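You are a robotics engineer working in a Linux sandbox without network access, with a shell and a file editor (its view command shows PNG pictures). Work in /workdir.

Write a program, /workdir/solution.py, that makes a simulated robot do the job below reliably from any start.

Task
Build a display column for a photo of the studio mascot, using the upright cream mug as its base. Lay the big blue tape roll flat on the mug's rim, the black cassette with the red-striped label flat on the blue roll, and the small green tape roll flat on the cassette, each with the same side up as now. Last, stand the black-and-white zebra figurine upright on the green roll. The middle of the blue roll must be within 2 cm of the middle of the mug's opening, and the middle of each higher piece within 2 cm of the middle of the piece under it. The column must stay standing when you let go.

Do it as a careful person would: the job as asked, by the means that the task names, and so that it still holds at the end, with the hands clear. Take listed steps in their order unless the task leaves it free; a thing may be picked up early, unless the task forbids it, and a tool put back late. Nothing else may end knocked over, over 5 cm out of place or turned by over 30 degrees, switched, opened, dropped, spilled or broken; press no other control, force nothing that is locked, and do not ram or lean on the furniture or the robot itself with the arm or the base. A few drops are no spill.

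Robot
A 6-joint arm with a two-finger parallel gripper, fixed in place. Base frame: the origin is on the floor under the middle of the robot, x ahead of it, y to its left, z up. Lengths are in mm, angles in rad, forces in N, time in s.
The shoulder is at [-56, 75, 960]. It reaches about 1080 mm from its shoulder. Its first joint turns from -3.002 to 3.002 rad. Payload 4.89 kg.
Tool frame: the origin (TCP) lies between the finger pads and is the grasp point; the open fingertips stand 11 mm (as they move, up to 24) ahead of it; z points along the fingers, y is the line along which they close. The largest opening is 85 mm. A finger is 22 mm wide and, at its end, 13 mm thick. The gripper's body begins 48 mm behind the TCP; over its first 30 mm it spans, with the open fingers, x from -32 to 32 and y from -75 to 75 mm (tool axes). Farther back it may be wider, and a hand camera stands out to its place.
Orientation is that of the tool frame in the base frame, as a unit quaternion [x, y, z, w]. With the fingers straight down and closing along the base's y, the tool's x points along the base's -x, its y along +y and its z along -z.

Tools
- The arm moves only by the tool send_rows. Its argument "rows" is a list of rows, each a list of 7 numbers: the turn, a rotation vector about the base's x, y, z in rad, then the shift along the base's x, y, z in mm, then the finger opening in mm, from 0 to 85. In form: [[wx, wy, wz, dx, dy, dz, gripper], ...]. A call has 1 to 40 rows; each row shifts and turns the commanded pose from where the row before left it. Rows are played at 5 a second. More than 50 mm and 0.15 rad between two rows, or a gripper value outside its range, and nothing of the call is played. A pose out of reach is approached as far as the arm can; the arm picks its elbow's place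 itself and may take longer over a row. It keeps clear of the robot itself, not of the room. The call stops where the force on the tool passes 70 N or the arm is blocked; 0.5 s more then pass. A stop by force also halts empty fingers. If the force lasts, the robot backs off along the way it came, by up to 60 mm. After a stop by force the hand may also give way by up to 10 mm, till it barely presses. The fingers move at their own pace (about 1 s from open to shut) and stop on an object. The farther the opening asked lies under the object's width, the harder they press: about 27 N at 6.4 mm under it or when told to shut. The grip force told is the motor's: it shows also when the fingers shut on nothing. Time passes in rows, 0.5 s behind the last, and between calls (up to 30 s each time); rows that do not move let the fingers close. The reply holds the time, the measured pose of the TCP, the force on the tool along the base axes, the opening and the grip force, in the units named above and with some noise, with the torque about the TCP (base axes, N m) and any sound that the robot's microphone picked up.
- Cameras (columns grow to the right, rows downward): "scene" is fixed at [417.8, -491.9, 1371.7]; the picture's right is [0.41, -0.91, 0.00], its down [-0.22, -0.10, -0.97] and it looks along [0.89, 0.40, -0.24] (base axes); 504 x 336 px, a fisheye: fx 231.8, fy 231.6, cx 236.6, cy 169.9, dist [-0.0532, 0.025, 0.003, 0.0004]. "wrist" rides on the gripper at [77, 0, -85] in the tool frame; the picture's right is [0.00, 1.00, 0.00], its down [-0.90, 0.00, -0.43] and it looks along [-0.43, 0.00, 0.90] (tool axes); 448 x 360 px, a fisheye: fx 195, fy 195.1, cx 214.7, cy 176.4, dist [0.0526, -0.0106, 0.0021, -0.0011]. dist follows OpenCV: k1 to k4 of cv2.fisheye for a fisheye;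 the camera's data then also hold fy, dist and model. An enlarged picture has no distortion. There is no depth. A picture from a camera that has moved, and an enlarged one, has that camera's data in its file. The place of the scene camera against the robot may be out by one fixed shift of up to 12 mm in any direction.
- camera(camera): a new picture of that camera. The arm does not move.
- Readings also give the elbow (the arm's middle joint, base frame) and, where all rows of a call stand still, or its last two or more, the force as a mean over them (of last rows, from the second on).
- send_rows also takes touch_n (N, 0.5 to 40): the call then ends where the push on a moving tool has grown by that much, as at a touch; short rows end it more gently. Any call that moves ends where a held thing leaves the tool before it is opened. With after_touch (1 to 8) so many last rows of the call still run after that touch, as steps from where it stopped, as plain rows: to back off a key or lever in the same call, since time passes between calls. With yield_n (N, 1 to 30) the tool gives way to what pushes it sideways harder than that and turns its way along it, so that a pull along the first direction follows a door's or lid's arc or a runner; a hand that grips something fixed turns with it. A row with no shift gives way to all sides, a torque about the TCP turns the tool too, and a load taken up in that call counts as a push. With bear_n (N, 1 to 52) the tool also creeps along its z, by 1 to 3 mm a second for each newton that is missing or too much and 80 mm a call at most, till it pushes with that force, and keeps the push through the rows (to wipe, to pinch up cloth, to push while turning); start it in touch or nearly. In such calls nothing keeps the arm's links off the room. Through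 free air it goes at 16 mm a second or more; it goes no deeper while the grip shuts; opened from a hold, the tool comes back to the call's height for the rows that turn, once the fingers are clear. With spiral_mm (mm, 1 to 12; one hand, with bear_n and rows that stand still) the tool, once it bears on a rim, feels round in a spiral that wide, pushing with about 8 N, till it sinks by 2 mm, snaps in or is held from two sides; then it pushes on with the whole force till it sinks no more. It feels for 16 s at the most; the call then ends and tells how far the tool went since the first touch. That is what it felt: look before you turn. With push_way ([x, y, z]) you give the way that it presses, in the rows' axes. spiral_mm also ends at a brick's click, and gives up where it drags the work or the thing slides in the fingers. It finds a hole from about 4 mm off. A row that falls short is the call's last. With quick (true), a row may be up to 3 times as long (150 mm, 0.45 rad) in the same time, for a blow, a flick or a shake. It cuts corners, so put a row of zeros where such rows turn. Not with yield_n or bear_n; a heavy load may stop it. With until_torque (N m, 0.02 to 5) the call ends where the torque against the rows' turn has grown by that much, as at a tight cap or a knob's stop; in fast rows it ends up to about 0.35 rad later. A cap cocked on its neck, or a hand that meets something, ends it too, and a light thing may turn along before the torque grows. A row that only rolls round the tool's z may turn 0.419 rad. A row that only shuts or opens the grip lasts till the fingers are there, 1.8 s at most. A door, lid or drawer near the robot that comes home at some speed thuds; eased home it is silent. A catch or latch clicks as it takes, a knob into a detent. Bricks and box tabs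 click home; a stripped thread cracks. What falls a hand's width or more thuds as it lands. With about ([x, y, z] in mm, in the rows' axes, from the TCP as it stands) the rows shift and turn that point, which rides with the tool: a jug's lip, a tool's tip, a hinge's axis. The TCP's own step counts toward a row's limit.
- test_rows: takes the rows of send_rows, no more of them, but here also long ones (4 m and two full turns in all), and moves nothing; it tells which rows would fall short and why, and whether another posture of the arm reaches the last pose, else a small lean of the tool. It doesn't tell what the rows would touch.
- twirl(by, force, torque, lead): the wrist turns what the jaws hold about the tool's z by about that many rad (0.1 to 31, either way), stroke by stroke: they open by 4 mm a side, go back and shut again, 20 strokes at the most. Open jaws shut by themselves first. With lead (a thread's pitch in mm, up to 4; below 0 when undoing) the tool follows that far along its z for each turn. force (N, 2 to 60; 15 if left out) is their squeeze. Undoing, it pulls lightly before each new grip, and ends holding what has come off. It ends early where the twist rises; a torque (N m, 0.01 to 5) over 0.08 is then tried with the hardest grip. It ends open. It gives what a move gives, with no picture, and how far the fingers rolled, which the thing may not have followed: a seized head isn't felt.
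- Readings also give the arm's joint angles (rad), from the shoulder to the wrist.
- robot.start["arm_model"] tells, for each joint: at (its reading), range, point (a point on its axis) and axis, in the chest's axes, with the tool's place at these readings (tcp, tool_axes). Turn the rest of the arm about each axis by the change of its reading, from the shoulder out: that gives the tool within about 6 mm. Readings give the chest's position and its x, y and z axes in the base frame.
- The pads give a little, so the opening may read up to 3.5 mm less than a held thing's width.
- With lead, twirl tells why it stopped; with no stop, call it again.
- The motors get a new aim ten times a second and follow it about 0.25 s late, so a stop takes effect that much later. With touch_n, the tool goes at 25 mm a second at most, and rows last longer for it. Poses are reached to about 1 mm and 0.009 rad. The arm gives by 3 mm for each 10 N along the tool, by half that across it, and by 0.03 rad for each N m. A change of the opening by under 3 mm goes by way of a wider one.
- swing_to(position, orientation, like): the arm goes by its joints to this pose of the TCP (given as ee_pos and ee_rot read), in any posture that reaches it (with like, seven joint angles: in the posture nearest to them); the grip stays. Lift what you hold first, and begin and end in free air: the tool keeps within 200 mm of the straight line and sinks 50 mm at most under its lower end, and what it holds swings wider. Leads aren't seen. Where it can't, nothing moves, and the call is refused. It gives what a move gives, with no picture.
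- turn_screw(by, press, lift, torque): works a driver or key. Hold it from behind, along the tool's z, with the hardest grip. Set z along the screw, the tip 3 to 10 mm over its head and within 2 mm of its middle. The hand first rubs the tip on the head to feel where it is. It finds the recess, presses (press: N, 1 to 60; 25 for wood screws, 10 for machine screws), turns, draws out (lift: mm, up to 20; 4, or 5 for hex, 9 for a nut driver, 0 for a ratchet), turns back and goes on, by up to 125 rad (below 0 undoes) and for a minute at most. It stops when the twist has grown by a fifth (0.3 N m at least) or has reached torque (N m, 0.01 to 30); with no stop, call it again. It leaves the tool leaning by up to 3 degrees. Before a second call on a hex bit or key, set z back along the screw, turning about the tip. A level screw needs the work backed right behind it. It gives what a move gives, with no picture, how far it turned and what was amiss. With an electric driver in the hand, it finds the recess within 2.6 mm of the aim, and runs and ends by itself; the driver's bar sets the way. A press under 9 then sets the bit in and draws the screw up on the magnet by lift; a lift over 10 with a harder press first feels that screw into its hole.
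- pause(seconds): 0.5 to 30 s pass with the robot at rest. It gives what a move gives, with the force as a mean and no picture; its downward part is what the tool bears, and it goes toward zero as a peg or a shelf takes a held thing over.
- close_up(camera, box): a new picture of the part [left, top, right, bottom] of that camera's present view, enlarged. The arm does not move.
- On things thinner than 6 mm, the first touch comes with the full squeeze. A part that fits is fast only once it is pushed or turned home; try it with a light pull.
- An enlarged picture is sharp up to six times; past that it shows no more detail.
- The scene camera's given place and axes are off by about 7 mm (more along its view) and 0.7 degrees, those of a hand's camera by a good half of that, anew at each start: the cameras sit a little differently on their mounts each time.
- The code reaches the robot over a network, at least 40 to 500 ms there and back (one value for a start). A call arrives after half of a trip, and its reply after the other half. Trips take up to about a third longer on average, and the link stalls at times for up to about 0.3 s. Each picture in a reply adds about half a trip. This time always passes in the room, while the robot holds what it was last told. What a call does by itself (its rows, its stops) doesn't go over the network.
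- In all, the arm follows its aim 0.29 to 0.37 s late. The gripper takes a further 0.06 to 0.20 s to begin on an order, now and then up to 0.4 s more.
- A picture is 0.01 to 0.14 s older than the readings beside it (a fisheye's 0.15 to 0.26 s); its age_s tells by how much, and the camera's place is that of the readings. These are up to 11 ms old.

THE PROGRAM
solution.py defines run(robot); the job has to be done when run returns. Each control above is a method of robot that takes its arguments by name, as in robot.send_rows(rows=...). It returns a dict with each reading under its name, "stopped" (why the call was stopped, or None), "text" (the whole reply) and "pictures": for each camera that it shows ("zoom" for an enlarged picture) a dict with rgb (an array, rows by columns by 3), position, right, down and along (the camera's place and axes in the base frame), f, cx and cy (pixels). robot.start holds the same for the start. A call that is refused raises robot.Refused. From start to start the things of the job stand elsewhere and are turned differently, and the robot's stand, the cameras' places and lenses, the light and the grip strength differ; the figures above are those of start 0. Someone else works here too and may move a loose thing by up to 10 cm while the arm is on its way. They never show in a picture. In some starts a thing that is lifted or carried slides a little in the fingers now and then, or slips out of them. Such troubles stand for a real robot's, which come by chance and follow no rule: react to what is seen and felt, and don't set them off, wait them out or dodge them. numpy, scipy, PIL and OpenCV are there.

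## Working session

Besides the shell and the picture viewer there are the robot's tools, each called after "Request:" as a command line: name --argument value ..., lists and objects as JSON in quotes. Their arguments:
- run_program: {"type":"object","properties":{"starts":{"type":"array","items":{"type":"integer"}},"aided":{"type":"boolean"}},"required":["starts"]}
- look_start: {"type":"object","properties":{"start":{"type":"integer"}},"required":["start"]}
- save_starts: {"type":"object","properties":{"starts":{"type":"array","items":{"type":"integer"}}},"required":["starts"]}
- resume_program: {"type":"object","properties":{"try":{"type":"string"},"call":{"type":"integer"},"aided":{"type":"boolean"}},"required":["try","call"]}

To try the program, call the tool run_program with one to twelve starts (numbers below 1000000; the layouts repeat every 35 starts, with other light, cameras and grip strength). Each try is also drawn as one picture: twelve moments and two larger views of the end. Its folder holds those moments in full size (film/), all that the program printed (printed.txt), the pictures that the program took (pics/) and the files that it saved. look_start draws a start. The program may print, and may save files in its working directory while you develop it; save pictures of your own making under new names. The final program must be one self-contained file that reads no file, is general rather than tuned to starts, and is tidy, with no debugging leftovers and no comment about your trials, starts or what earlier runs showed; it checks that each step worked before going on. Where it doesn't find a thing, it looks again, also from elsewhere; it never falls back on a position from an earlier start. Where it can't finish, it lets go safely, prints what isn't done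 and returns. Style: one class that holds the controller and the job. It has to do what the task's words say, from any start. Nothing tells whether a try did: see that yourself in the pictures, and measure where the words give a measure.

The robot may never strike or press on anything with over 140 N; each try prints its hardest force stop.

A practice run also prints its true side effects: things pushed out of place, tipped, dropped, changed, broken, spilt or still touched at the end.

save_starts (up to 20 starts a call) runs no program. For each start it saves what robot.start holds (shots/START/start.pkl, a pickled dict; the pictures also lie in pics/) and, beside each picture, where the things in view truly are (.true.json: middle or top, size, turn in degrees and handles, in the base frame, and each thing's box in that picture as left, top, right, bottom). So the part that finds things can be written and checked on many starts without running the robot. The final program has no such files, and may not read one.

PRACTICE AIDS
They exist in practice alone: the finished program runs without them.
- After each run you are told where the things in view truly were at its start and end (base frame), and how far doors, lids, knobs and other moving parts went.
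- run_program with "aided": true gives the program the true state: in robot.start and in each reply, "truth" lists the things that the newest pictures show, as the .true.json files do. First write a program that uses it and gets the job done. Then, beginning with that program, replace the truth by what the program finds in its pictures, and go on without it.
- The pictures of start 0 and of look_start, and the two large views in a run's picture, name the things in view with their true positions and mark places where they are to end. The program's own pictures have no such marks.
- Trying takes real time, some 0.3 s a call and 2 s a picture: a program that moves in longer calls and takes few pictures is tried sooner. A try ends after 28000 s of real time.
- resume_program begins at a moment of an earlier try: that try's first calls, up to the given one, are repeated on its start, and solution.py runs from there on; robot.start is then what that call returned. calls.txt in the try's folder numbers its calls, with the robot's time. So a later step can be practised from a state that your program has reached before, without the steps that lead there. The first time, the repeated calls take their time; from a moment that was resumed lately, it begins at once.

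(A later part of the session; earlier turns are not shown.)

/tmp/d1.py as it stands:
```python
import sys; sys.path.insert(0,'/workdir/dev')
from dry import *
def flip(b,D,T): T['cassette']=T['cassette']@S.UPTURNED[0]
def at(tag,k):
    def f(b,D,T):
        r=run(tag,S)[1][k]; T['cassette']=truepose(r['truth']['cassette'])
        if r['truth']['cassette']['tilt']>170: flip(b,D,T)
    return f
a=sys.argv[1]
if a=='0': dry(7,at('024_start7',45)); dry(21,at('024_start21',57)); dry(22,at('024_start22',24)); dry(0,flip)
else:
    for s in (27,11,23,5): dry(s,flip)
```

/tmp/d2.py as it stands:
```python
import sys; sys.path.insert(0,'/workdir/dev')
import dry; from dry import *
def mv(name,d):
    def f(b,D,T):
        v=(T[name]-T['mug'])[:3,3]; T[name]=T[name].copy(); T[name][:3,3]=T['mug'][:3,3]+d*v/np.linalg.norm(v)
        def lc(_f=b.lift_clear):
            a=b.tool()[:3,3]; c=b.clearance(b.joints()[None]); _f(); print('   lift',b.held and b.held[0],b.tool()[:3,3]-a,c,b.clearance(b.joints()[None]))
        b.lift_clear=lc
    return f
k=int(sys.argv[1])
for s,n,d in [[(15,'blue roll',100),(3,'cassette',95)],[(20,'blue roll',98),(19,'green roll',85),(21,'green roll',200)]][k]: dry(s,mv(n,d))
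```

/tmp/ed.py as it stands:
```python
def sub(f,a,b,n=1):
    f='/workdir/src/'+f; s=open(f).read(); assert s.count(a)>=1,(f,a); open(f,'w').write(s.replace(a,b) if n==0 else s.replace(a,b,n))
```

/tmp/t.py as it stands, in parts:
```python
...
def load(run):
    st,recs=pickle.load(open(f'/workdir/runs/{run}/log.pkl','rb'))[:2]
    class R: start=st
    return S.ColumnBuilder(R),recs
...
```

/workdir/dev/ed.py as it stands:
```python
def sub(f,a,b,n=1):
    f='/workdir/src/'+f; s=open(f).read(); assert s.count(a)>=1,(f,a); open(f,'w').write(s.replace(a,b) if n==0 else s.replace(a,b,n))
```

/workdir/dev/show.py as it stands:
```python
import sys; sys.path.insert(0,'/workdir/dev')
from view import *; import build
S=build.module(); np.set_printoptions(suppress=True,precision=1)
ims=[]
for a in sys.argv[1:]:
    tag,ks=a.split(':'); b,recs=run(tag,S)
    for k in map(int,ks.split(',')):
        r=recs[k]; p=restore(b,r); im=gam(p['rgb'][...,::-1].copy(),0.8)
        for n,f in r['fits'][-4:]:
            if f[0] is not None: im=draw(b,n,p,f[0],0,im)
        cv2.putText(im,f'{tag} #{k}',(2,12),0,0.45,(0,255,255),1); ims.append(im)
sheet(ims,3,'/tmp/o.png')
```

View /tmp/o.png

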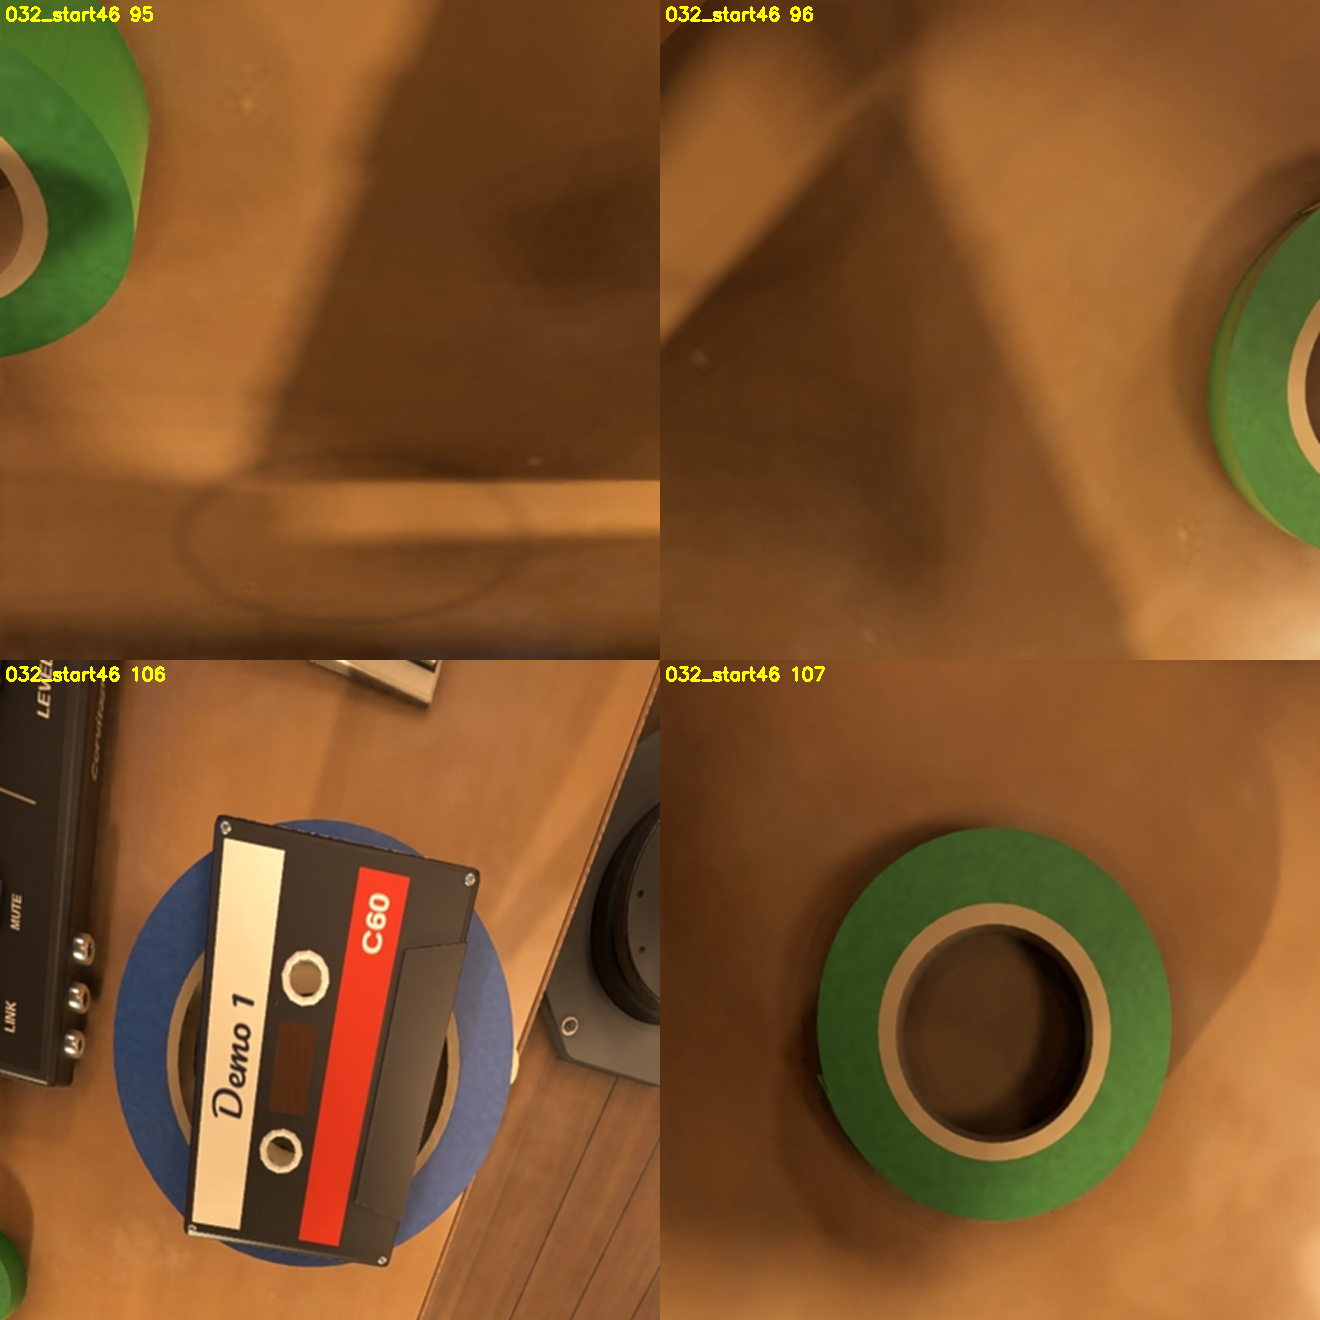

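```bash
cd /workdir/dev; python3 show.py 032_start46:53,54,65,66,80 032_start44:21; python3 - <<'E'
import glob,pickle,numpy as np
for d in sorted(glob.glob('/workdir/runs/03[012]*')):
    try: st,recs=pickle.load(open(d+'/log.pkl','rb'))[:2]
    except: continue
    notes=pickle.load(open(d+'/notes.pkl','rb')); out={}; prev=None
    for n,kw,x in notes:
        if prev is not None and kw['rows'][0][6]==0 and prev['opening']>10 and x['opening']>10:
            r=[r for r in recs if r['call']<n][-1]
            if r['held']:
                z=prev['ee_pos'][2]+np.cumsum([q[5] for q in kw['rows']]); o=out.setdefault(r['held'][0],[0,0]); o[0]=max(o[0],round(z.max())); o[1]+=round(x['clock']-prev['clock'])
        prev=x
    print(d[-11:],out)
E
```

```text
030_start15 {'blue roll': [958, 22], 'cassette': [967, 22], 'green roll': [978, 16], 'zebra': [1108, 18]}
030_start21 {'blue roll': [1018, 17], 'cassette': [964, 14], 'green roll': [975, 12], 'zebra': [1081, 20]}
030_start25 {'blue roll': [1019, 23], 'cassette': [986, 17], 'green roll': [979, 21], 'zebra': [1211, 29]}
030_start26 {'blue roll': [948, 14], 'cassette': [973, 15], 'green roll': [979, 15], 'zebra': [1131, 15]}
030_start28 {'blue roll': [1018, 18], 'cassette': [975, 15], 'green roll': [994, 17], 'zebra': [1129, 16]}
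030_start31 {'blue roll': [1018, 33], 'cassette': [967, 20], 'green roll': [974, 18], 'zebra': [1133, 23]}
030_start33 {'blue roll': [1018, 20], 'cassette': [970, 17], 'green roll': [979, 13], 'zebra': [1089, 25]}
031_start35 {'blue roll': [1018, 25], 'cassette': [970, 23], 'green roll': [979, 21], 'zebra': [1086, 14]}
031_start38 {'blue roll': [1002, 10]}
031_start39 {'blue roll': [960, 22], 'cassette': [972, 23], 'green roll': [981, 8]}
031_start40 {'blue roll': [950, 7]}
031_start44 {'blue roll': [950, 5]}
032_start38 {'blue roll': [1018, 33], 'cassette': [1001, 45], 'green roll': [984, 25], 'zebra': [1130, 22]}
032_start39 {'blue roll': [952, 21], 'cassette': [971, 27], 'green roll': [984, 26], 'zebra': [1087, 23]}
032_start40 {'blue roll': [1018, 41], 'cassette': [969, 30], 'green roll': [982, 26], 'zebra': [1136, 20]}
032_start44 {'blue roll': [953, 6]}
032_start45 {'blue roll': [1018, 24], 'cassette': [968, 15], 'green roll': [974, 13], 'zebra': [1128, 15]}
032_start46 {'blue roll': [950, 17], 'cassette': [987, 145], 'green roll': [986, 17], 'zebra': [1128, 19]}
```

View /tmp/o.png

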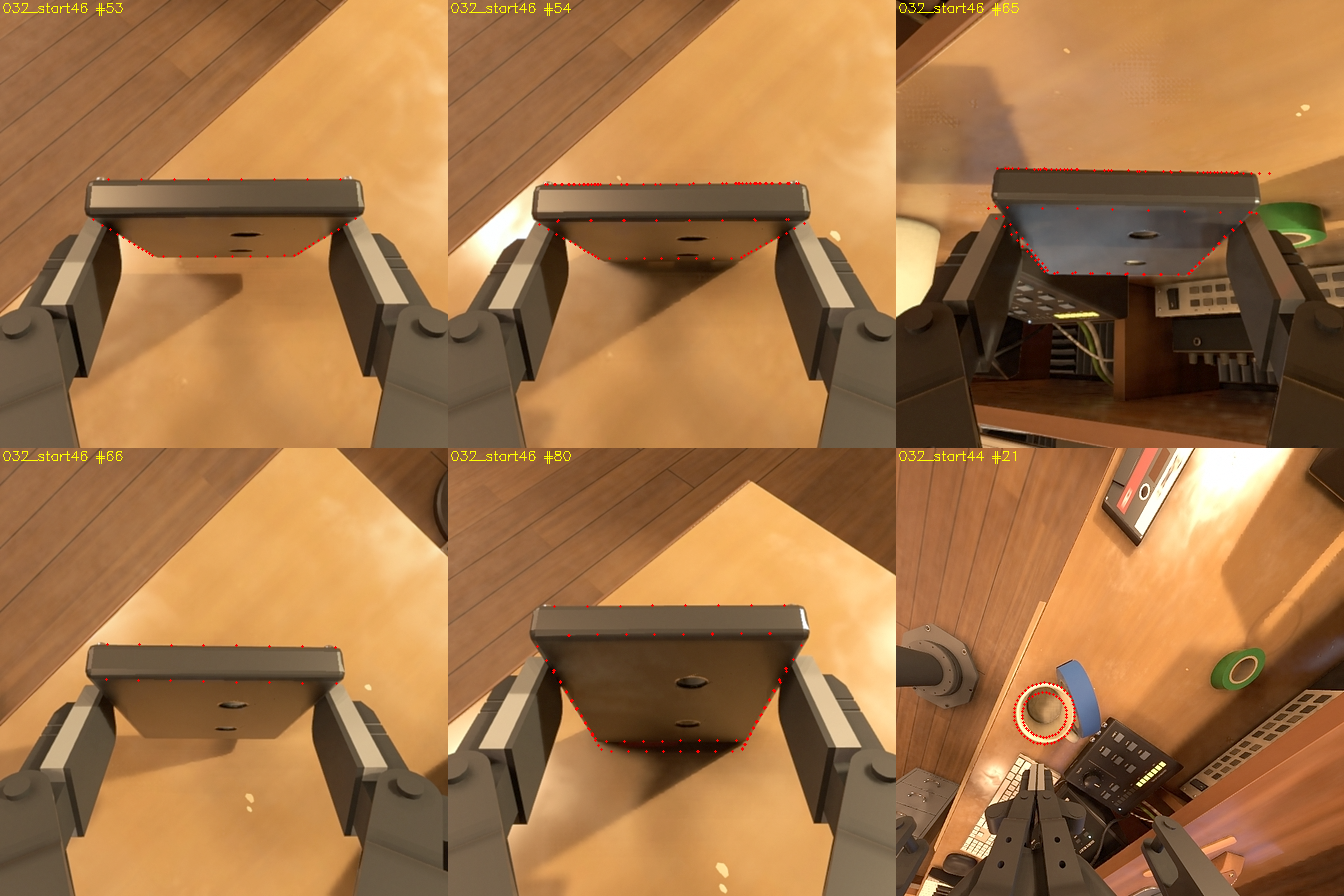

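```bash
cd /workdir; ls; wc -l src/*.py; ls dev; ls /tmp/ed.py /tmp/d1.py /tmp/d2.py
```

```text
dev
pics
pose.pkl
runs
shots
solution.py
src
start0
tab.py
tab.txt
tab2.py
tab3.py
  135 src/00_head.py
  219 src/10_geometry.py
  171 src/20_motion.py
   71 src/30_camera.py
   69 src/40_marks.py
  160 src/50_finding.py
  234 src/55_looking.py
  330 src/60_handling.py
  113 src/70_job.py
 1502 total
a.py
b.py
build.py
drops.py
dry.py
ed.py
explib.py
moved.py
off.py
res.sh
room.py
show.py
slides.py
stats.py
summ.py
tr.sh
v.py
view.py
x_desk.py
x_drop.py
x_log.py
x_main.py
x_mast.py
x_res.py
/tmp/d1.py
/tmp/d2.py
/tmp/ed.py
```

```bash
cd /workdir; cat src/00_head.py src/10_geometry.py src/20_motion.py src/30_camera.py
```

```text
"""Builds the mascot column: blue roll, cassette, green roll and zebra, stacked on the mug.

The hand camera finds the desk and the things on it. Every move is checked beforehand against a box
model of the furniture, every piece is measured again in the fingers, set down by touch and looked at.
Lengths are in mm and angles in rad. Poses are 4 x 4 matrices in the base frame.
"""
import functools
import itertools

import cv2
import numpy as np
from scipy.ndimage import gaussian_filter1d
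from scipy.optimize import least_squares
from scipy.sparse.csgraph import dijkstra
from scipy.spatial.transform import Rotation

UP = np.array([0.0, 0.0, 1.0])
DESK_TOP = 800.0
TOLERANCE = {"blue roll": 6, "cassette": 6, "green roll": 6, "zebra": 8.5}  # how far off its seat it may be left
HOVER = {"blue roll": 14, "cassette": 14, "green roll": 14, "zebra": 28}  # how far over its seat it is measured again
NO_WAY = "no free way"

# The furniture in the desk's own frame (origin under its front left corner, x to the back, y to the left):
# middle x, y, length, width, turn in degrees, foot, top.
FURNITURE = {
    "wall": (825, -1250, 50, 3800, 0, 0, 2500),
    "desk": (350, -800, 700, 1600, 0, 770, 800),
    "piano": (110, -930, 280, 1210, 0, 660, 745),
    "shelf": (480, -725, 380, 1450, 0, 953, 972),
    "left post": (482, -9, 375, 18, 0, 800, 953),
    "middle post": (520, -500, 300, 30, 0, 800, 953),
    "rack": (585, -262, 170, 485, 0, 800, 930),
    "preamps": (502, -1205, 335, 450, 0, 800, 953),
    "recorder": (238, -67, 104, 100, -78, 800, 896),
    "interface": (281, -538, 164, 170, -91, 800, 860),
    "controller": (300, -805, 220, 340, 0, 800, 905),
    "keyboard": (130, -839, 115, 422, 0, 800, 817),
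    "trackball": (162, -1135, 245, 100, 0, 800, 858),
    "synth": (215, -1428, 190, 445, 0, 800, 885),
    "synth keys": (62, -1428, 115, 445, 0, 800, 850),
    "left block": (442, -131, 397, 260, -62, 972, 1064),
    "left speaker": (487, -130, 330, 246, -68, 1064, 1304),
    "left top speaker": (453, -121, 382, 220, -64, 1304, 1519),
    "right block": (507, -1336, 397, 260, 62, 972, 1064),
    "right speaker": (540, -1410, 330, 246, 58, 1064, 1304),
    "right top speaker": (505, -1400, 390, 230, 60, 1304, 1519),
    "screen": (472, -748, 55, 652, 0, 1025, 1470),
    "shelf clutter": (470, -730, 280, 470, 0, 972, 1005),
    "direct box": (327, -1040, 124, 76, -95, 972, 1013),
    "side table": (-675, -1950, 1350, 600, 0, 720, 750),
    "lamp shade": (240, 490, 150, 280, 0, 1170, 1360),
    "lamp pole": (260, 583, 40, 40, 0, 0, 1300),
}

# The robot's own mast and the room in which its head turns, as prisms in the base frame: middle, half sizes, corner radius.
MAST = [((-97, -168, 1100), (0, 0, 400), 28.0), ((-97, -168, 1525), (0, 0, 53), 96.0)]

# The things as prisms in their own frames (origin in the middle of the foot): middle, half sizes, corner radius.
SOLIDS = {
    "mug": [((0, 0, 47.5), (0, 0, 47.5), 39.0), ((0, 0, 52), (0, 0, 36), 77.0)],
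    "blue roll": [((0, 0, 12.5), (0, 0, 12.5), 56.0)],
    "cassette": [((0, 0, 4.5), (50, 32, 4.5), 0.0)],
    "green roll": [((0, 0, 9.5), (0, 0, 9.5), 31.0)],
    "zebra": [((0, 0, 22), (2, 0, 22), 23.0), ((12, 0, 65), (24, 2, 22), 12.0)],
}
HEIGHT = {"mug": 95, "blue roll": 25, "cassette": 9, "green roll": 19, "zebra": 87}
ORDER = list(HEIGHT)
TURN_STEP = {"cassette": 0.13, "zebra": 0.17}  # for the search of things that are not round

# A fit is believed if more than this share of the marks in view, and more than this number, lie on their edges.
GOOD_FIT = {"mug": (0.55, 19), "blue roll": (0.55, 20), "cassette": (0.67, 38), "green roll": (0.55, 15),
            "zebra": (0.65, 35)}

# The cassette turned over in its place, about its long axis and about its short one.
UPTURNED = np.array([[[side, 0, 0, 0], [0, -side, 0, 0], [0, 0, -1, 8.7], [0, 0, 0, 1]] for side in (1, -1)])

# The zebra stands on the origin and faces along x. Its neck's sections (z, middle x, radius), its head's
# (x, middle z, radius), and their stripes: the width, then points as degrees round and mm along.
NECK = [(0, 0.5, 23.2), (13.6, 0.8, 21.9), (27.3, -1.4, 17.9), (41, -3, 15.1), (52.7, -3.9, 12.4), (62.4, -3.9, 7.8)]
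HEAD = [(2, 56, 13.2), (9.7, 54.6, 14.9), (17.5, 52.8, 14.6), (25.4, 48.3, 12.2), (33.2, 42.6, 9.6)]
ZEBRA_BALLS = np.array([(x, 0, z, r) for z, x, r in NECK] + [(x, 0, z, r) for x, z, r in HEAD] + [(38, 0, 40, 12)])
NECK_STRIPES = [
    (3.4, [(0, 19.5), (15, 21), (27, 26.3), (33, 32.2), (38, 39)]),
    (2.2, [(0, 9.2), (20, 10.7), (38, 16.6), (52, 24.4), (60, 34), (65, 47)]),
    (2.9, [(25, 2.8), (50, 9.7), (70, 17.5), (84, 28.3), (96, 42), (104, 55.5)]),
    (2.4, [(56, 2.8), (80, 13.1), (101, 25.3), (118, 37), (133, 49.7), (150, 54.6)]),
    (3.2, [(80, 2.8), (100, 11.7), (120, 21), (142, 29.7), (162, 34.6)]),
    (2.4, [(100, 2.4), (120, 9.7), (140, 16.1), (165, 21)]),
    (3.2, [(130, 2.8), (145, 6.3), (160, 8.7), (180, 9.2)]),
]
HEAD_STRIPES = [
    (2.2, [(0, 8.8), (60, 8.8), (95, 7.8), (130, 7.8)]),
    (2.2, [(0, 15.3), (160, 15.3)]),
    (2.0, [(0, 22), (70, 22.1), (140, 23.4), (180, 24.9)]),
    (1.8, [(0, 26.8), (70, 27.8), (120, 31.2)]),
]

# In the desk's frame: the lamp's bulb, and where things may lie (x range, y range, height).
LAMP = (235, 425, 1244)
FREE_DESK = ((10, 480), (-640, -10), DESK_TOP)
BOX_TOP = ((280, 376), (-1110, -970), 1013)
SHELF_TOP = ((300, 480), (-1220, -930), 972)

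# Weights on the logs of red, green and blue. Each gives about 1 across an edge out of such a colour.
BRIGHT, BLUE, GREEN, RED, PALE = np.array([[0.4, 0.4, 0.4], [-0.6, 0, 0.6], [-0.8, 1.6, -0.8], [1.4, -1.4, 0], [-2, 0, 2]])

# How far a fit may move a pose: shifts and turns along its own axes, or along the tool's for a held piece.
ON_TABLE = np.array([15, 15, 0, 0, 0, 0.2])
LOOSE = np.array([6, 6, 6, 0.1, 0.1, 0.1])
IN_HAND = np.array([3, 1.5, 3, 0.03, 0.1, 0.03])
SMALL_SLIDE, LARGE_SLIDE = (4, 0.5, 4, 0.02, 0.1, 0.02), (11, 1.5, 11, 0.14, 0.35, 0.14)
MOUNT_SPREAD = np.array([3, 3, 4, 0.006, 0.006, 0.006])

# The arm: upper arm, forearm, the wrist's offset beside the arm's plane, wrist link, wrist to TCP.
UPPER_ARM, FOREARM, WRIST_SIDE, WRIST_LINK, HAND_LENGTH = 425.0, 392.0, 134.0, 100.0, 242.1
REACH = 1118  # from the shoulder to the farthest thing that the fingertips can still grip


class ColumnBuilder:
    def __init__(self, robot):
        self.robot = robot
        self.reading = robot.start
        model = robot.start["arm_model"]
        self.base = np.add(model["point"][0], robot.start["chest position"])
        self.limits = np.delete(model["range"], 2, axis=0)
        self.mount = np.linalg.inv(self.tool()) @ self.camera_pose(robot.start["pictures"]["wrist"])
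        self.mount_error = np.zeros(6)
        self.grip = 85.0
        self.desk = None
        self.places = {}
        self.column = ["mug"]
        self.held = None
        self.width = 0.0
        self.marks = self.make_marks()
        self.random = np.random.default_rng(0)

    # ---- Geometry

    @staticmethod
    def frame(position, turn=0.0):
        """Level poses, turned about the vertical."""
        pose = np.tile(np.eye(4), np.broadcast_shapes(np.shape(position)[:-1], np.shape(turn)) + (1, 1))
        pose[..., 0, 0] = pose[..., 1, 1] = np.cos(turn)
        pose[..., 1, 0], pose[..., 0, 1], pose[..., :3, 3] = np.sin(turn), -np.sin(turn), position
        return pose

    @staticmethod
    def grid(*axes):
        """Every combination of the values, a row each."""
        return np.stack(np.meshgrid(*axes, indexing="ij"), -1).reshape(-1, len(axes)).astype(float)

    @staticmethod
    def turn_of(pose):
        return np.arctan2(pose[1, 0], pose[0, 0])

    @staticmethod
    def apply(pose, points):
        return np.asarray(points) @ np.swapaxes(pose[..., :3, :3], -1, -2) + (
            pose[..., :3, 3] if pose.ndim == 2 else pose[..., None, :3, 3])

    @staticmethod
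    def nudge(six):
        """The pose for a shift and a rotation vector."""
        pose = np.tile(np.eye(4), six.shape[:-1] + (1, 1))
        pose[..., :3, :3], pose[..., :3, 3] = Rotation.from_rotvec(six[..., 3:]).as_matrix(), six[..., :3]
        return pose

    @staticmethod
    def shifted(pose, by):
        pose = pose.copy()
        pose[..., :3, 3] += by
        return pose

    @staticmethod
    def hand_pose(position, heading, tilt):
        """Fingers down, leaning by tilt towards heading; they close along a level line across that heading."""
        heading, tilt = np.broadcast_arrays(heading, tilt)
        pose = np.zeros(heading.shape + (4, 4))
        pose[..., :3, 1] = np.stack([-np.sin(heading), np.cos(heading), 0 * tilt], -1)
        pose[..., :3, 2] = np.stack([np.sin(tilt) * np.cos(heading), np.sin(tilt) * np.sin(heading), -np.cos(tilt)], -1)
        pose[..., :3, 0] = np.cross(pose[..., :3, 1], pose[..., :3, 2])
        pose[..., :3, 3], pose[..., 3, 3] = position, 1
        return pose

    def tool(self):
        pose = np.eye(4)
        pose[:3, :3], pose[:3, 3] = Rotation.from_quat(self.reading["ee_rot"]).as_matrix(), self.reading["ee_pos"]
        return pose

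    def joints(self):
        return np.delete(self.reading["joint angles"], 2)

    # ---- The arm's shape and its clearance

    def forward(self, joints):
        """Tool poses and the centres of balls that cover the arm, for an array of joint angles."""
        swing, lift, bend, pitch, side, roll = np.moveaxis(joints, -1, 0)[..., None]
        ahead = np.concatenate([np.cos(swing), np.sin(swing), 0 * swing], -1)
        beside = np.cross(UP, ahead)
        elbow = self.base + UPPER_ARM * (np.sin(lift) * ahead + np.cos(lift) * UP)
        wrist = elbow + FOREARM * (np.sin(lift + bend) * ahead + np.cos(lift + bend) * UP)
        lean = lift + bend - pitch
        link = np.cos(lean) * ahead - np.sin(lean) * UP
        z = np.sin(side) * np.cross(link, -beside) + np.cos(side) * beside
        x = -np.cos(roll) * link - np.sin(roll) * np.cross(z, link)
        knuckle = wrist + WRIST_SIDE * beside
        root = knuckle + WRIST_LINK * link
        pose = np.zeros(joints.shape[:-1] + (4, 4))
        pose[..., :3, :] = np.stack([x, np.cross(z, x), z, root + HAND_LENGTH * z], -1)
        pose[..., 3, 3] = 1
        balls = [(self.base + 138 * beside + k * (elbow - self.base), 68) for k in np.linspace(0, 1, 7)]
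        balls += [(elbow + k * beside, 68) for k in (0, 70, 165)]
        balls += [(elbow + 7 * beside + k * (wrist - elbow), 46) for k in np.linspace(0.15, 1, 10)]
        balls += [(wrist + k * beside, 46) for k in (-25, 40, 70, 100)]
        balls += [(knuckle + k * link, 45) for k in (-32, 0, 33, 66)]
        balls += [(root + k * z, 43) for k in (-36, -10, 15, 40, 65, 90, 115)]
        return pose, np.stack([b[0] for b in balls], -2), np.array([b[1] for b in balls])

    def inverse(self, poses, posture=1):
        """Joint angles for an array of tool poses, and which poses can be reached. The elbow is up.
        In posture -1 the wrist is flipped, so that it lies above a leaning hand."""
        x, z = poses[..., :3, 0], poses[..., :3, 2]
        root = poses[..., :3, 3] - HAND_LENGTH * z - self.base
        radius = np.maximum(np.hypot(root[..., 0], root[..., 1]), WRIST_SIDE)
        swing = np.arctan2(root[..., 1], root[..., 0]) - np.arcsin(WRIST_SIDE / radius)
        ahead = np.stack([np.cos(swing), np.sin(swing), 0 * swing], -1)
        beside = np.cross(UP, ahead)
        side = posture * np.arccos(np.clip(np.sum(z * beside, -1), -0.999, 0.999))
        link = np.cross(z, beside) / np.sin(side)[..., None]
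        wrist = root - WRIST_LINK * link
        out, high = np.sum(wrist * ahead, -1), wrist[..., 2]
        cosine = (out ** 2 + high ** 2 - UPPER_ARM ** 2 - FOREARM ** 2) / (2 * UPPER_ARM * FOREARM)
        bend = np.arccos(np.clip(cosine, -1, 1))
        lift = np.arctan2(out, high) - np.arctan2(FOREARM * np.sin(bend), UPPER_ARM + FOREARM * np.cos(bend))
        pitch = lift + bend - np.arctan2(-link[..., 2], np.sum(link * ahead, -1))
        roll = np.arctan2(-np.sum(x * np.cross(z, link), -1), -np.sum(x * link, -1))
        joints = np.stack([swing, lift, bend, pitch, side, roll], -1)
        within = np.all((joints > self.limits[:, 0] + 0.04) & (joints < self.limits[:, 1] - 0.04), -1)
        return joints, within & (np.abs(np.sin(side)) > 0.35) & (radius > 230)

    @staticmethod
    def tip_length(opening):
        """How far the fingertips stand ahead of the TCP."""
        return np.sqrt(57.15 ** 2 - (opening / 2 - 5.1) ** 2) - 32.6

    def hand_parts(self, opening, spacing=10):
        """Points on the surface of each part of the hand, in the tool's frame. The first four are the fingertips."""
        def box(*spans):
            grid = self.grid(*[np.linspace(low, high, int(abs(high - low) / spacing) + 2) for low, high in spans])
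            return grid[np.any(np.isclose(grid[..., None], spans), axis=(1, 2))]

        def link(section, start, end):
            return np.concatenate([section + [0, *joint] for joint in np.linspace(start, end, 5)])

        half, tip = opening / 2, self.tip_length(opening)
        ball = box((-8, 8), (-8, 8), (-8, 8))
        ball *= 8 / np.linalg.norm(ball, axis=1, keepdims=True)
        side = [box((-11, 11), (half, half + 7.5), (tip - 37, tip)),
                box((-11, 11), (half + 7.5, half + 13), (tip - 37, tip - 5)),
                box((-12, 12), (half, half + 28), (tip - 56, tip - 39)),
                link(ball, (33, -81), (half + 29, tip - 35 - opening / 8)),
                link(box((-20, 20), (-7, 7), (-7, 7)), (13, -81), (half + 5, tip - 44))]
        angles, z = self.grid(np.arange(24) * np.pi / 12, (-128, -113, -98)).T
        collar = np.stack([53 * np.cos(angles), 53 * np.sin(angles), z], -1)
        camera = self.apply(self.mount, box((-17, 17), (-15, 15), (-30, 0)))
        return [part * [1, sign, 1] for part in side for sign in (1, -1)] + [
            box((-22, 22), (-38, 38), (-100, -46)), box((-54, 32), (-18, 18), (-123, -78)), collar,
            box((38, 75), (-8, 8), (-128, -105)), camera]

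    def obstacles(self, without=()):
        """Upright prisms with rounded corners: pose, half sizes, corner radius."""
        found = [(self.desk @ self.frame([x, y, (foot + top) / 2], np.radians(turn)),
                  np.array([length, width, top - foot]) / 2, 0.0)
                 for name, (x, y, length, width, turn, foot, top) in FURNITURE.items() if name not in without]
        for name, pose in self.places.items():
            if name not in without:
                found += self.prisms(SOLIDS[name], pose)
        return found

    def prisms(self, solids, pose):
        return [(pose @ self.frame(middle), np.array(half, float), radius) for middle, half, radius in solids]

    def gap(self, points, radii, obstacles, enough):
        """For each set of balls, the smallest distance to an obstacle; no more than enough."""
        middle = (points.min(-2) + points.max(-2)) / 2
< truncated lines 286-327 >
...rned(name, pose):
        return name == "cassette" and pose[2, 2] < -0.2

    def apart(self, name, first, second):
        """How far apart two poses of a thing are; a round thing's turn does not count."""
        points = self.outline(name) if name in TURN_STEP else np.zeros((1, 3))
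        return np.linalg.norm(self.apply(first - second, points), axis=1).max()

    def clearance(self, joints, opening=None, touched=(), enough=40, laden=True):
        """Room around the arm, the hand and what it holds, for each row of joint angles. The fingertips and the
        held piece may meet the things named as touched, and the hand may close round the first of these.
        Room to the mast counts threefold, since the robot keeps clear of that by itself."""
        poses, balls, radii = self.forward(joints)
        parts = self.hand_parts(self.reading["opening"] if opening is None else opening, 15)
        tips = parts[:4] + ([self.apply(self.held[1], self.outline(self.held[0]))] if self.held and laden else [])
        return np.min([3 * self.gap(balls, radii.max(), self.prisms(MAST, np.eye(4)), enough),
                       self.gap(balls, radii, self.obstacles(), enough),
                       self.gap(self.apply(poses, np.concatenate(parts[4:])), 0, self.obstacles(touched[:1]), enough),
                       self.gap(self.apply(poses, np.concatenate(tips)), 0, self.obstacles(touched), enough)], 0)

    @staticmethod
    def outline(name, margin=0, levels=(-1, 1)):
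        """Points around the feet and the tops of a thing's solids, in its own frame."""
        angles = np.linspace(0, 2 * np.pi, 24, endpoint=False) + 0.1
        round_ = np.stack([np.cos(angles), np.sin(angles), 0 * angles], -1)
        square = np.clip(2 * round_, -1, 1)
        return np.concatenate([middle + (square + level * UP) * half + (radius + margin) * round_ for level in levels
                               for middle, half, radius in SOLIDS[name][:1 if name == "mug" else 2]])

    # ---- Moving

    def send(self, poses, settle=2, **options):
        """Leads the tool from where it is through poses, a row each. Returns why it was stopped, if it was."""
        poses = [self.tool(), *poses]
        rows = [[*Rotation.from_matrix(b[:3, :3] @ a[:3, :3].T).as_rotvec().tolist(),
                 *(b - a)[:3, 3].tolist(), self.grip] for a, b in zip(poses, poses[1:])]
        rows += [[0, 0, 0, 0, 0, 0, self.grip]] * settle
        for first in range(0, len(rows), 40):
            self.reading = self.robot.send_rows(rows=rows[first:first + 40], **options)
            if self.held and self.reading["opening"] < 0.4 * self.width:
                name = self.held[0]
                self.held, self.places[name] = None, self.landing(name, self.tool() @ self.held[1])
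                raise InterruptedError(f"the {name} slipped out of the fingers")
            if self.reading["stopped"]:
                return self.reading["stopped"]
            if "out of reach" in self.reading["text"] and np.linalg.norm((poses[-1] - self.tool())[:3, 3]) > 4:
                return NO_WAY
        return None

    @staticmethod
    def line(start, end, step):
        """Poses along the straight way from start (left out) to end."""
        turn = Rotation.from_matrix(end[:3, :3] @ start[:3, :3].T).as_rotvec()
        count = int(max(np.linalg.norm((end - start)[:3, 3]) / step, np.linalg.norm(turn) * 300 / step)) + 1
        shares = np.linspace(0, 1, count + 1)[1:]
        poses = start + shares[:, None, None] * (end - start)
        poses[:, :3, :3] = Rotation.from_rotvec(shares[:, None] * turn).as_matrix() @ start[:3, :3]
        return poses

    def slide(self, pose, step=15, exact=False, **options):
        """A straight move; if exact, what is missed is made up for."""
        stopped = self.send(self.line(self.tool(), pose, step), **options)
        for _ in range(3 if exact else 0):
            if stopped or np.linalg.norm((pose - self.tool())[:3, 3]) < 0.7:
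                break
            stopped = self.send(self.line(self.tool(), pose, step), **options)
        return stopped

    def set_grip(self, opening):
        self.grip = float(opening)
        self.send([], settle=3)

    def joint_line(self, start, end, step):
        """Joint angles from start (left out) to end, about step mm apart at the tool."""
        poses = self.forward(np.linspace(start, end, 33))[0]
        shift = np.linalg.norm(np.diff(poses[:, :3, 3], axis=0), axis=1)
        turn = Rotation.from_matrix(poses[1:, :3, :3] @ np.swapaxes(poses[:-1, :3, :3], 1, 2)).magnitude()
        count = int(32 * max(shift.max(), 270 * turn.max()) / step) + 1
        return np.linspace(start, end, count + 1)[1:]

    def route(self, start, goal, margin=28):
        """Joint-space waypoints from start to goal that keep the margin, or what the two ends allow near them."""
        nodes = np.array([start, goal])
        ends, end_room = self.forward(nodes)[0][:, :3, 3], np.maximum(self.clearance(nodes) - 2, 0)

        def roomy(joints):
            places = self.forward(joints)[0][:, :3, 3]
            needed = (end_room + 0.1 * np.linalg.norm(places[:, None] - ends, axis=-1)).min(1)
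            off_base = np.linalg.norm((places - self.base)[:, :2], axis=1) > 290
            return off_base & (self.clearance(joints) >= np.minimum(margin, needed))

        @functools.cache
        def free(a, b):
            return roomy(self.joint_line(nodes[a], nodes[b], 12)).all()

        if free(0, 1):
            return [goal]
        count = 1200
        shares = self.random.uniform(-0.5, 1.5, (count, 1)).clip(0, 1).repeat(6, 1)
        shares[::3, 0] = self.random.uniform(0, 1, count // 3)
        offsets = self.random.uniform(30, 330, (count, 1)) * self.random.uniform([-1, -0.6, -0.1], [0.1, 0.6, 1], (count, 3))
        poses = self.shifted(self.forward(start + shares * (goal - start))[0], offsets @ self.desk[:3, :3].T)
        vias, reached = self.inverse(poses, np.sign(goal[4]))
        nodes = np.concatenate([nodes, vias[reached][roomy(vias[reached])]])
        costs = np.sum(((nodes[:, None] - nodes) * [6, 5, 3, 2, 2, 1]) ** 2, -1) + 0.1
        for _ in range(40):
            towards_goal = dijkstra(costs, indices=1, return_predecessors=True)[1]
            path = [0]
            while path[-1] != 1:
                path.append(towards_goal[path[-1]])
            blocked = [step for step in itertools.pairwise(path) if not free(*step)]
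            if not blocked:
                short = [0]
                while short[-1] != 1:
                    short.append(next(node for node in reversed(path) if free(short[-1], node)))
                return list(nodes[short[1:]])
            for a, b in blocked:
                costs[a, b] = costs[b, a] = 1e9
        return None

    def lookout(self, heading):
        """A tool pose high up, near the robot and clear of its mast, from which the camera sees along a heading."""
        bearing = np.clip(heading, -0.75, 0.6)
        return self.hand_pose(self.base + [390 * np.cos(bearing), 390 * np.sin(bearing), 340], heading, 0.3)

    def travel(self, pose, posture=1):
        """Goes through free air to a pose. Returns why it did not get there, if it did not."""
        if np.sign(self.joints()[4]) != posture:
            stopped = self.flip_wrist(posture)
            if stopped:
                return stopped
        goal, reached = self.inverse(pose, posture)
        return self.drive(goal) if reached else NO_WAY

    def lift_clear(self):
        """Lifts the hand out of a tight spot, slanting away from whatever stands close."""
        headings, slants = self.grid(np.arange(12) * np.pi / 6, (0, 0.45, 0.9, 1.2)).T
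        back = -self.hand_pose(0 * UP, headings, slants)[:, None, :3, 2]
        ways = self.frame(np.cumsum([3, 4, 5, 7, 8, 9, 10, 10])[:, None] * back) @ self.tool()
        joints, reached = self.inverse(ways, np.sign(self.joints()[4]))
        room = self.clearance(joints.reshape(-1, 6), enough=20).reshape(reached.shape)
        self.send(ways[np.argmax(np.where(reached, room, -20).mean(1) - slants)])

    def drive(self, goal):
        """Goes through free air to joint angles of the same posture. Returns why it did not, if it did not."""
        for _ in range(2):
            if self.clearance(self.joints()[None])[0] < 1:
                self.lift_clear()
        waypoints = self.route(self.joints(), goal)
        if waypoints is None:
            return NO_WAY
        way = np.concatenate([self.joint_line(a, b, 36) for a, b in itertools.pairwise([self.joints(), *waypoints])])
        return self.send(self.forward(way)[0], settle=3)

    def flip_wrist(self, posture):
        """Takes the wrist into its other posture, high above the desk. Returns why it did not, if it did not."""
        ways = []
        for heading in (0, -0.3, 0.3, -0.6):
            plain = self.inverse(self.lookout(heading))[0]
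            ways.append(self.joint_line(*[np.array([*plain[:3], -0.6, -plain[4], 0]), plain][::posture], 36))
        way = max(ways, key=lambda way: self.clearance(way, enough=100).min())
        if self.clearance(way).min() < 30:
            return NO_WAY
        before, after = way[way[:, 4] * posture < -0.3], way[way[:, 4] * posture > 0.3]
        return (self.drive(before[0]) or self.send(self.forward(before[1:])[0]) or self.swing(after[0])
                or self.send(self.forward(after[1:])[0]))

    def swing(self, joints):
        pose = self.forward(joints)[0]
        self.reading = self.robot.swing_to(position=pose[:3, 3].tolist(), like=np.insert(joints, 2, 0).tolist(),
                                           orientation=Rotation.from_matrix(pose[:3, :3]).as_quat().tolist())
        return self.reading["stopped"]

    def rank(self, ways, costs, opening=None, touched=(), least=4, posture=1):
        """Sorts ways (rows of tool poses) by their cost, the room along them and the arm's travel to them.
        Returns the numbers and the costs of those that can be reached with the least room.
        A held piece is taken to stay in the hand for the first two poses of a way."""
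        joints, reached = self.inverse(ways, posture)
        numbers = np.flatnonzero(reached.all(1))
        room = np.full(len(ways), 35.0)
        for k in reversed(range(ways.shape[1])):
            if len(numbers):
                here = self.clearance(joints[numbers, k], opening, touched, 35, laden=k < 2)
                room[numbers] = np.minimum(room[numbers], here)
                numbers = numbers[room[numbers] >= least]
        first = joints[numbers, 0]
        costs = (costs[numbers] + 20 / room[numbers] + 0.12 * np.linalg.norm(first - self.joints(), axis=1)
                 + 0.15 * np.maximum(np.abs(first[:, 5]) - 1.6, 0) + np.maximum(0.6 - first[:, 2], 0))
        return numbers[costs.argsort()], np.sort(costs)

    def go_to_any(self, poses, posture=1):
        """Goes to the first of the poses to which there is a way, and returns its number."""
        for number, pose in enumerate(poses[:8]):
            stopped = self.travel(pose, posture)
            if not stopped:
                return number
            if stopped != NO_WAY:
                raise InterruptedError(f"the arm was stopped on its way: {stopped}")
        return None

    # ---- Pictures

    @staticmethod
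    def camera_pose(picture):
        pose = np.eye(4)
        pose[:3] = np.column_stack([picture[key] for key in ("right", "down", "along", "position")])
        return pose

    def eye(self, picture, mount_error=None):
        """Where the hand camera truly was for a picture."""
        return self.camera_pose(picture) @ self.nudge(self.mount_error if mount_error is None else mount_error)

    @staticmethod
    def lens(picture, seen):
        """Pixels of points given in the camera's frame."""
        flat, depth = seen[..., :2], seen[..., 2:]
        if picture.get("model") == "fisheye":
            radius = np.linalg.norm(flat, axis=-1, keepdims=True) + 1e-9
            angle = np.arctan2(radius, depth)
            flat = flat * (angle / radius * np.polyval(np.float32([*picture["dist"][::-1], 1]), angle ** 2))
        else:
            flat = flat / np.maximum(depth, 1e-3)
        return flat * np.float32([picture["f"], picture.get("fy", picture["f"])]) + np.float32(
            [picture["cx"], picture["cy"]])

    def project(self, picture, points, mount_error=None):
        return self.lens(picture, self.apply(np.linalg.inv(self.eye(picture, mount_error)), points))

    @staticmethod
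    def sample(image, pixels):
        flat = np.clip(pixels, -50, 2000).astype(np.float32).reshape(len(pixels), -1, 2)
        return cv2.remap(image, flat, None, cv2.INTER_LINEAR).reshape(pixels.shape[:-1] + image.shape[2:])

    def prepare(self, picture):
        """Adds a picture's colours as floats and a mask of what is neither the hand nor the lens's rim."""
        height, width = picture["rgb"].shape[:2]
        clear = np.ones((height, width), np.float32)
        if picture.get("model") == "fisheye":
            rows, columns = np.indices((height, width))
            clear[np.hypot(columns - picture["cx"], rows - picture["cy"]) > 1.13 * picture["f"]] = 0
        to_camera = np.linalg.inv(self.mount @ self.nudge(self.mount_error))
        for part in self.hand_parts(np.clip(self.reading["opening"], 0, 85))[:11]:
            seen = self.apply(to_camera, part)
            pixels = np.clip(self.lens(picture, seen[seen[:, 2] > 8]), -5000, 5000)
            cv2.fillConvexPoly(clear, cv2.convexHull(pixels.astype(np.int32)), 0)
        grow = 2 * int(picture["f"] * 0.015) + 1
        return dict(picture, colour=picture["rgb"] + np.float32(12), clear=cv2.erode(clear, np.ones((grow, grow))))

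    @staticmethod
    def masked(name, picture):
        """For the mug, masks all that is blue or green, since that too is paler than the wood."""
        if name != "mug":
            return picture
        red, green, blue = cv2.split(cv2.GaussianBlur(picture["colour"], (0, 0), 1))
        plain = np.float32(np.maximum(green, blue) < 1.1 * red)
        return dict(picture, clear=picture["clear"] * cv2.erode(plain, np.ones((7, 7))))

    def look(self):
        return self.prepare(self.robot.camera(camera="wrist")["pictures"]["wrist"])

    def look_closely(self, points):
        """An enlarged picture that holds the points."""
        wide = self.robot.start["pictures"]["wrist"]
        eye = self.tool() @ self.mount @ self.nudge(self.mount_error)
        pixels = self.lens(wide, self.apply(np.linalg.inv(eye), points))
        size = np.array(wide["rgb"].shape[1::-1])
        half = np.clip(np.ptp(pixels, axis=0).max() / 2 + 4, 36, 150)
        middle = np.clip((pixels.min(0) + pixels.max(0)) / 2, half, size - half)
        box = np.concatenate([middle - half, middle + half]).round().astype(int).tolist()
        return self.prepare(self.robot.close_up(camera="wrist", box=box)["pictures"]["zoom"])
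```

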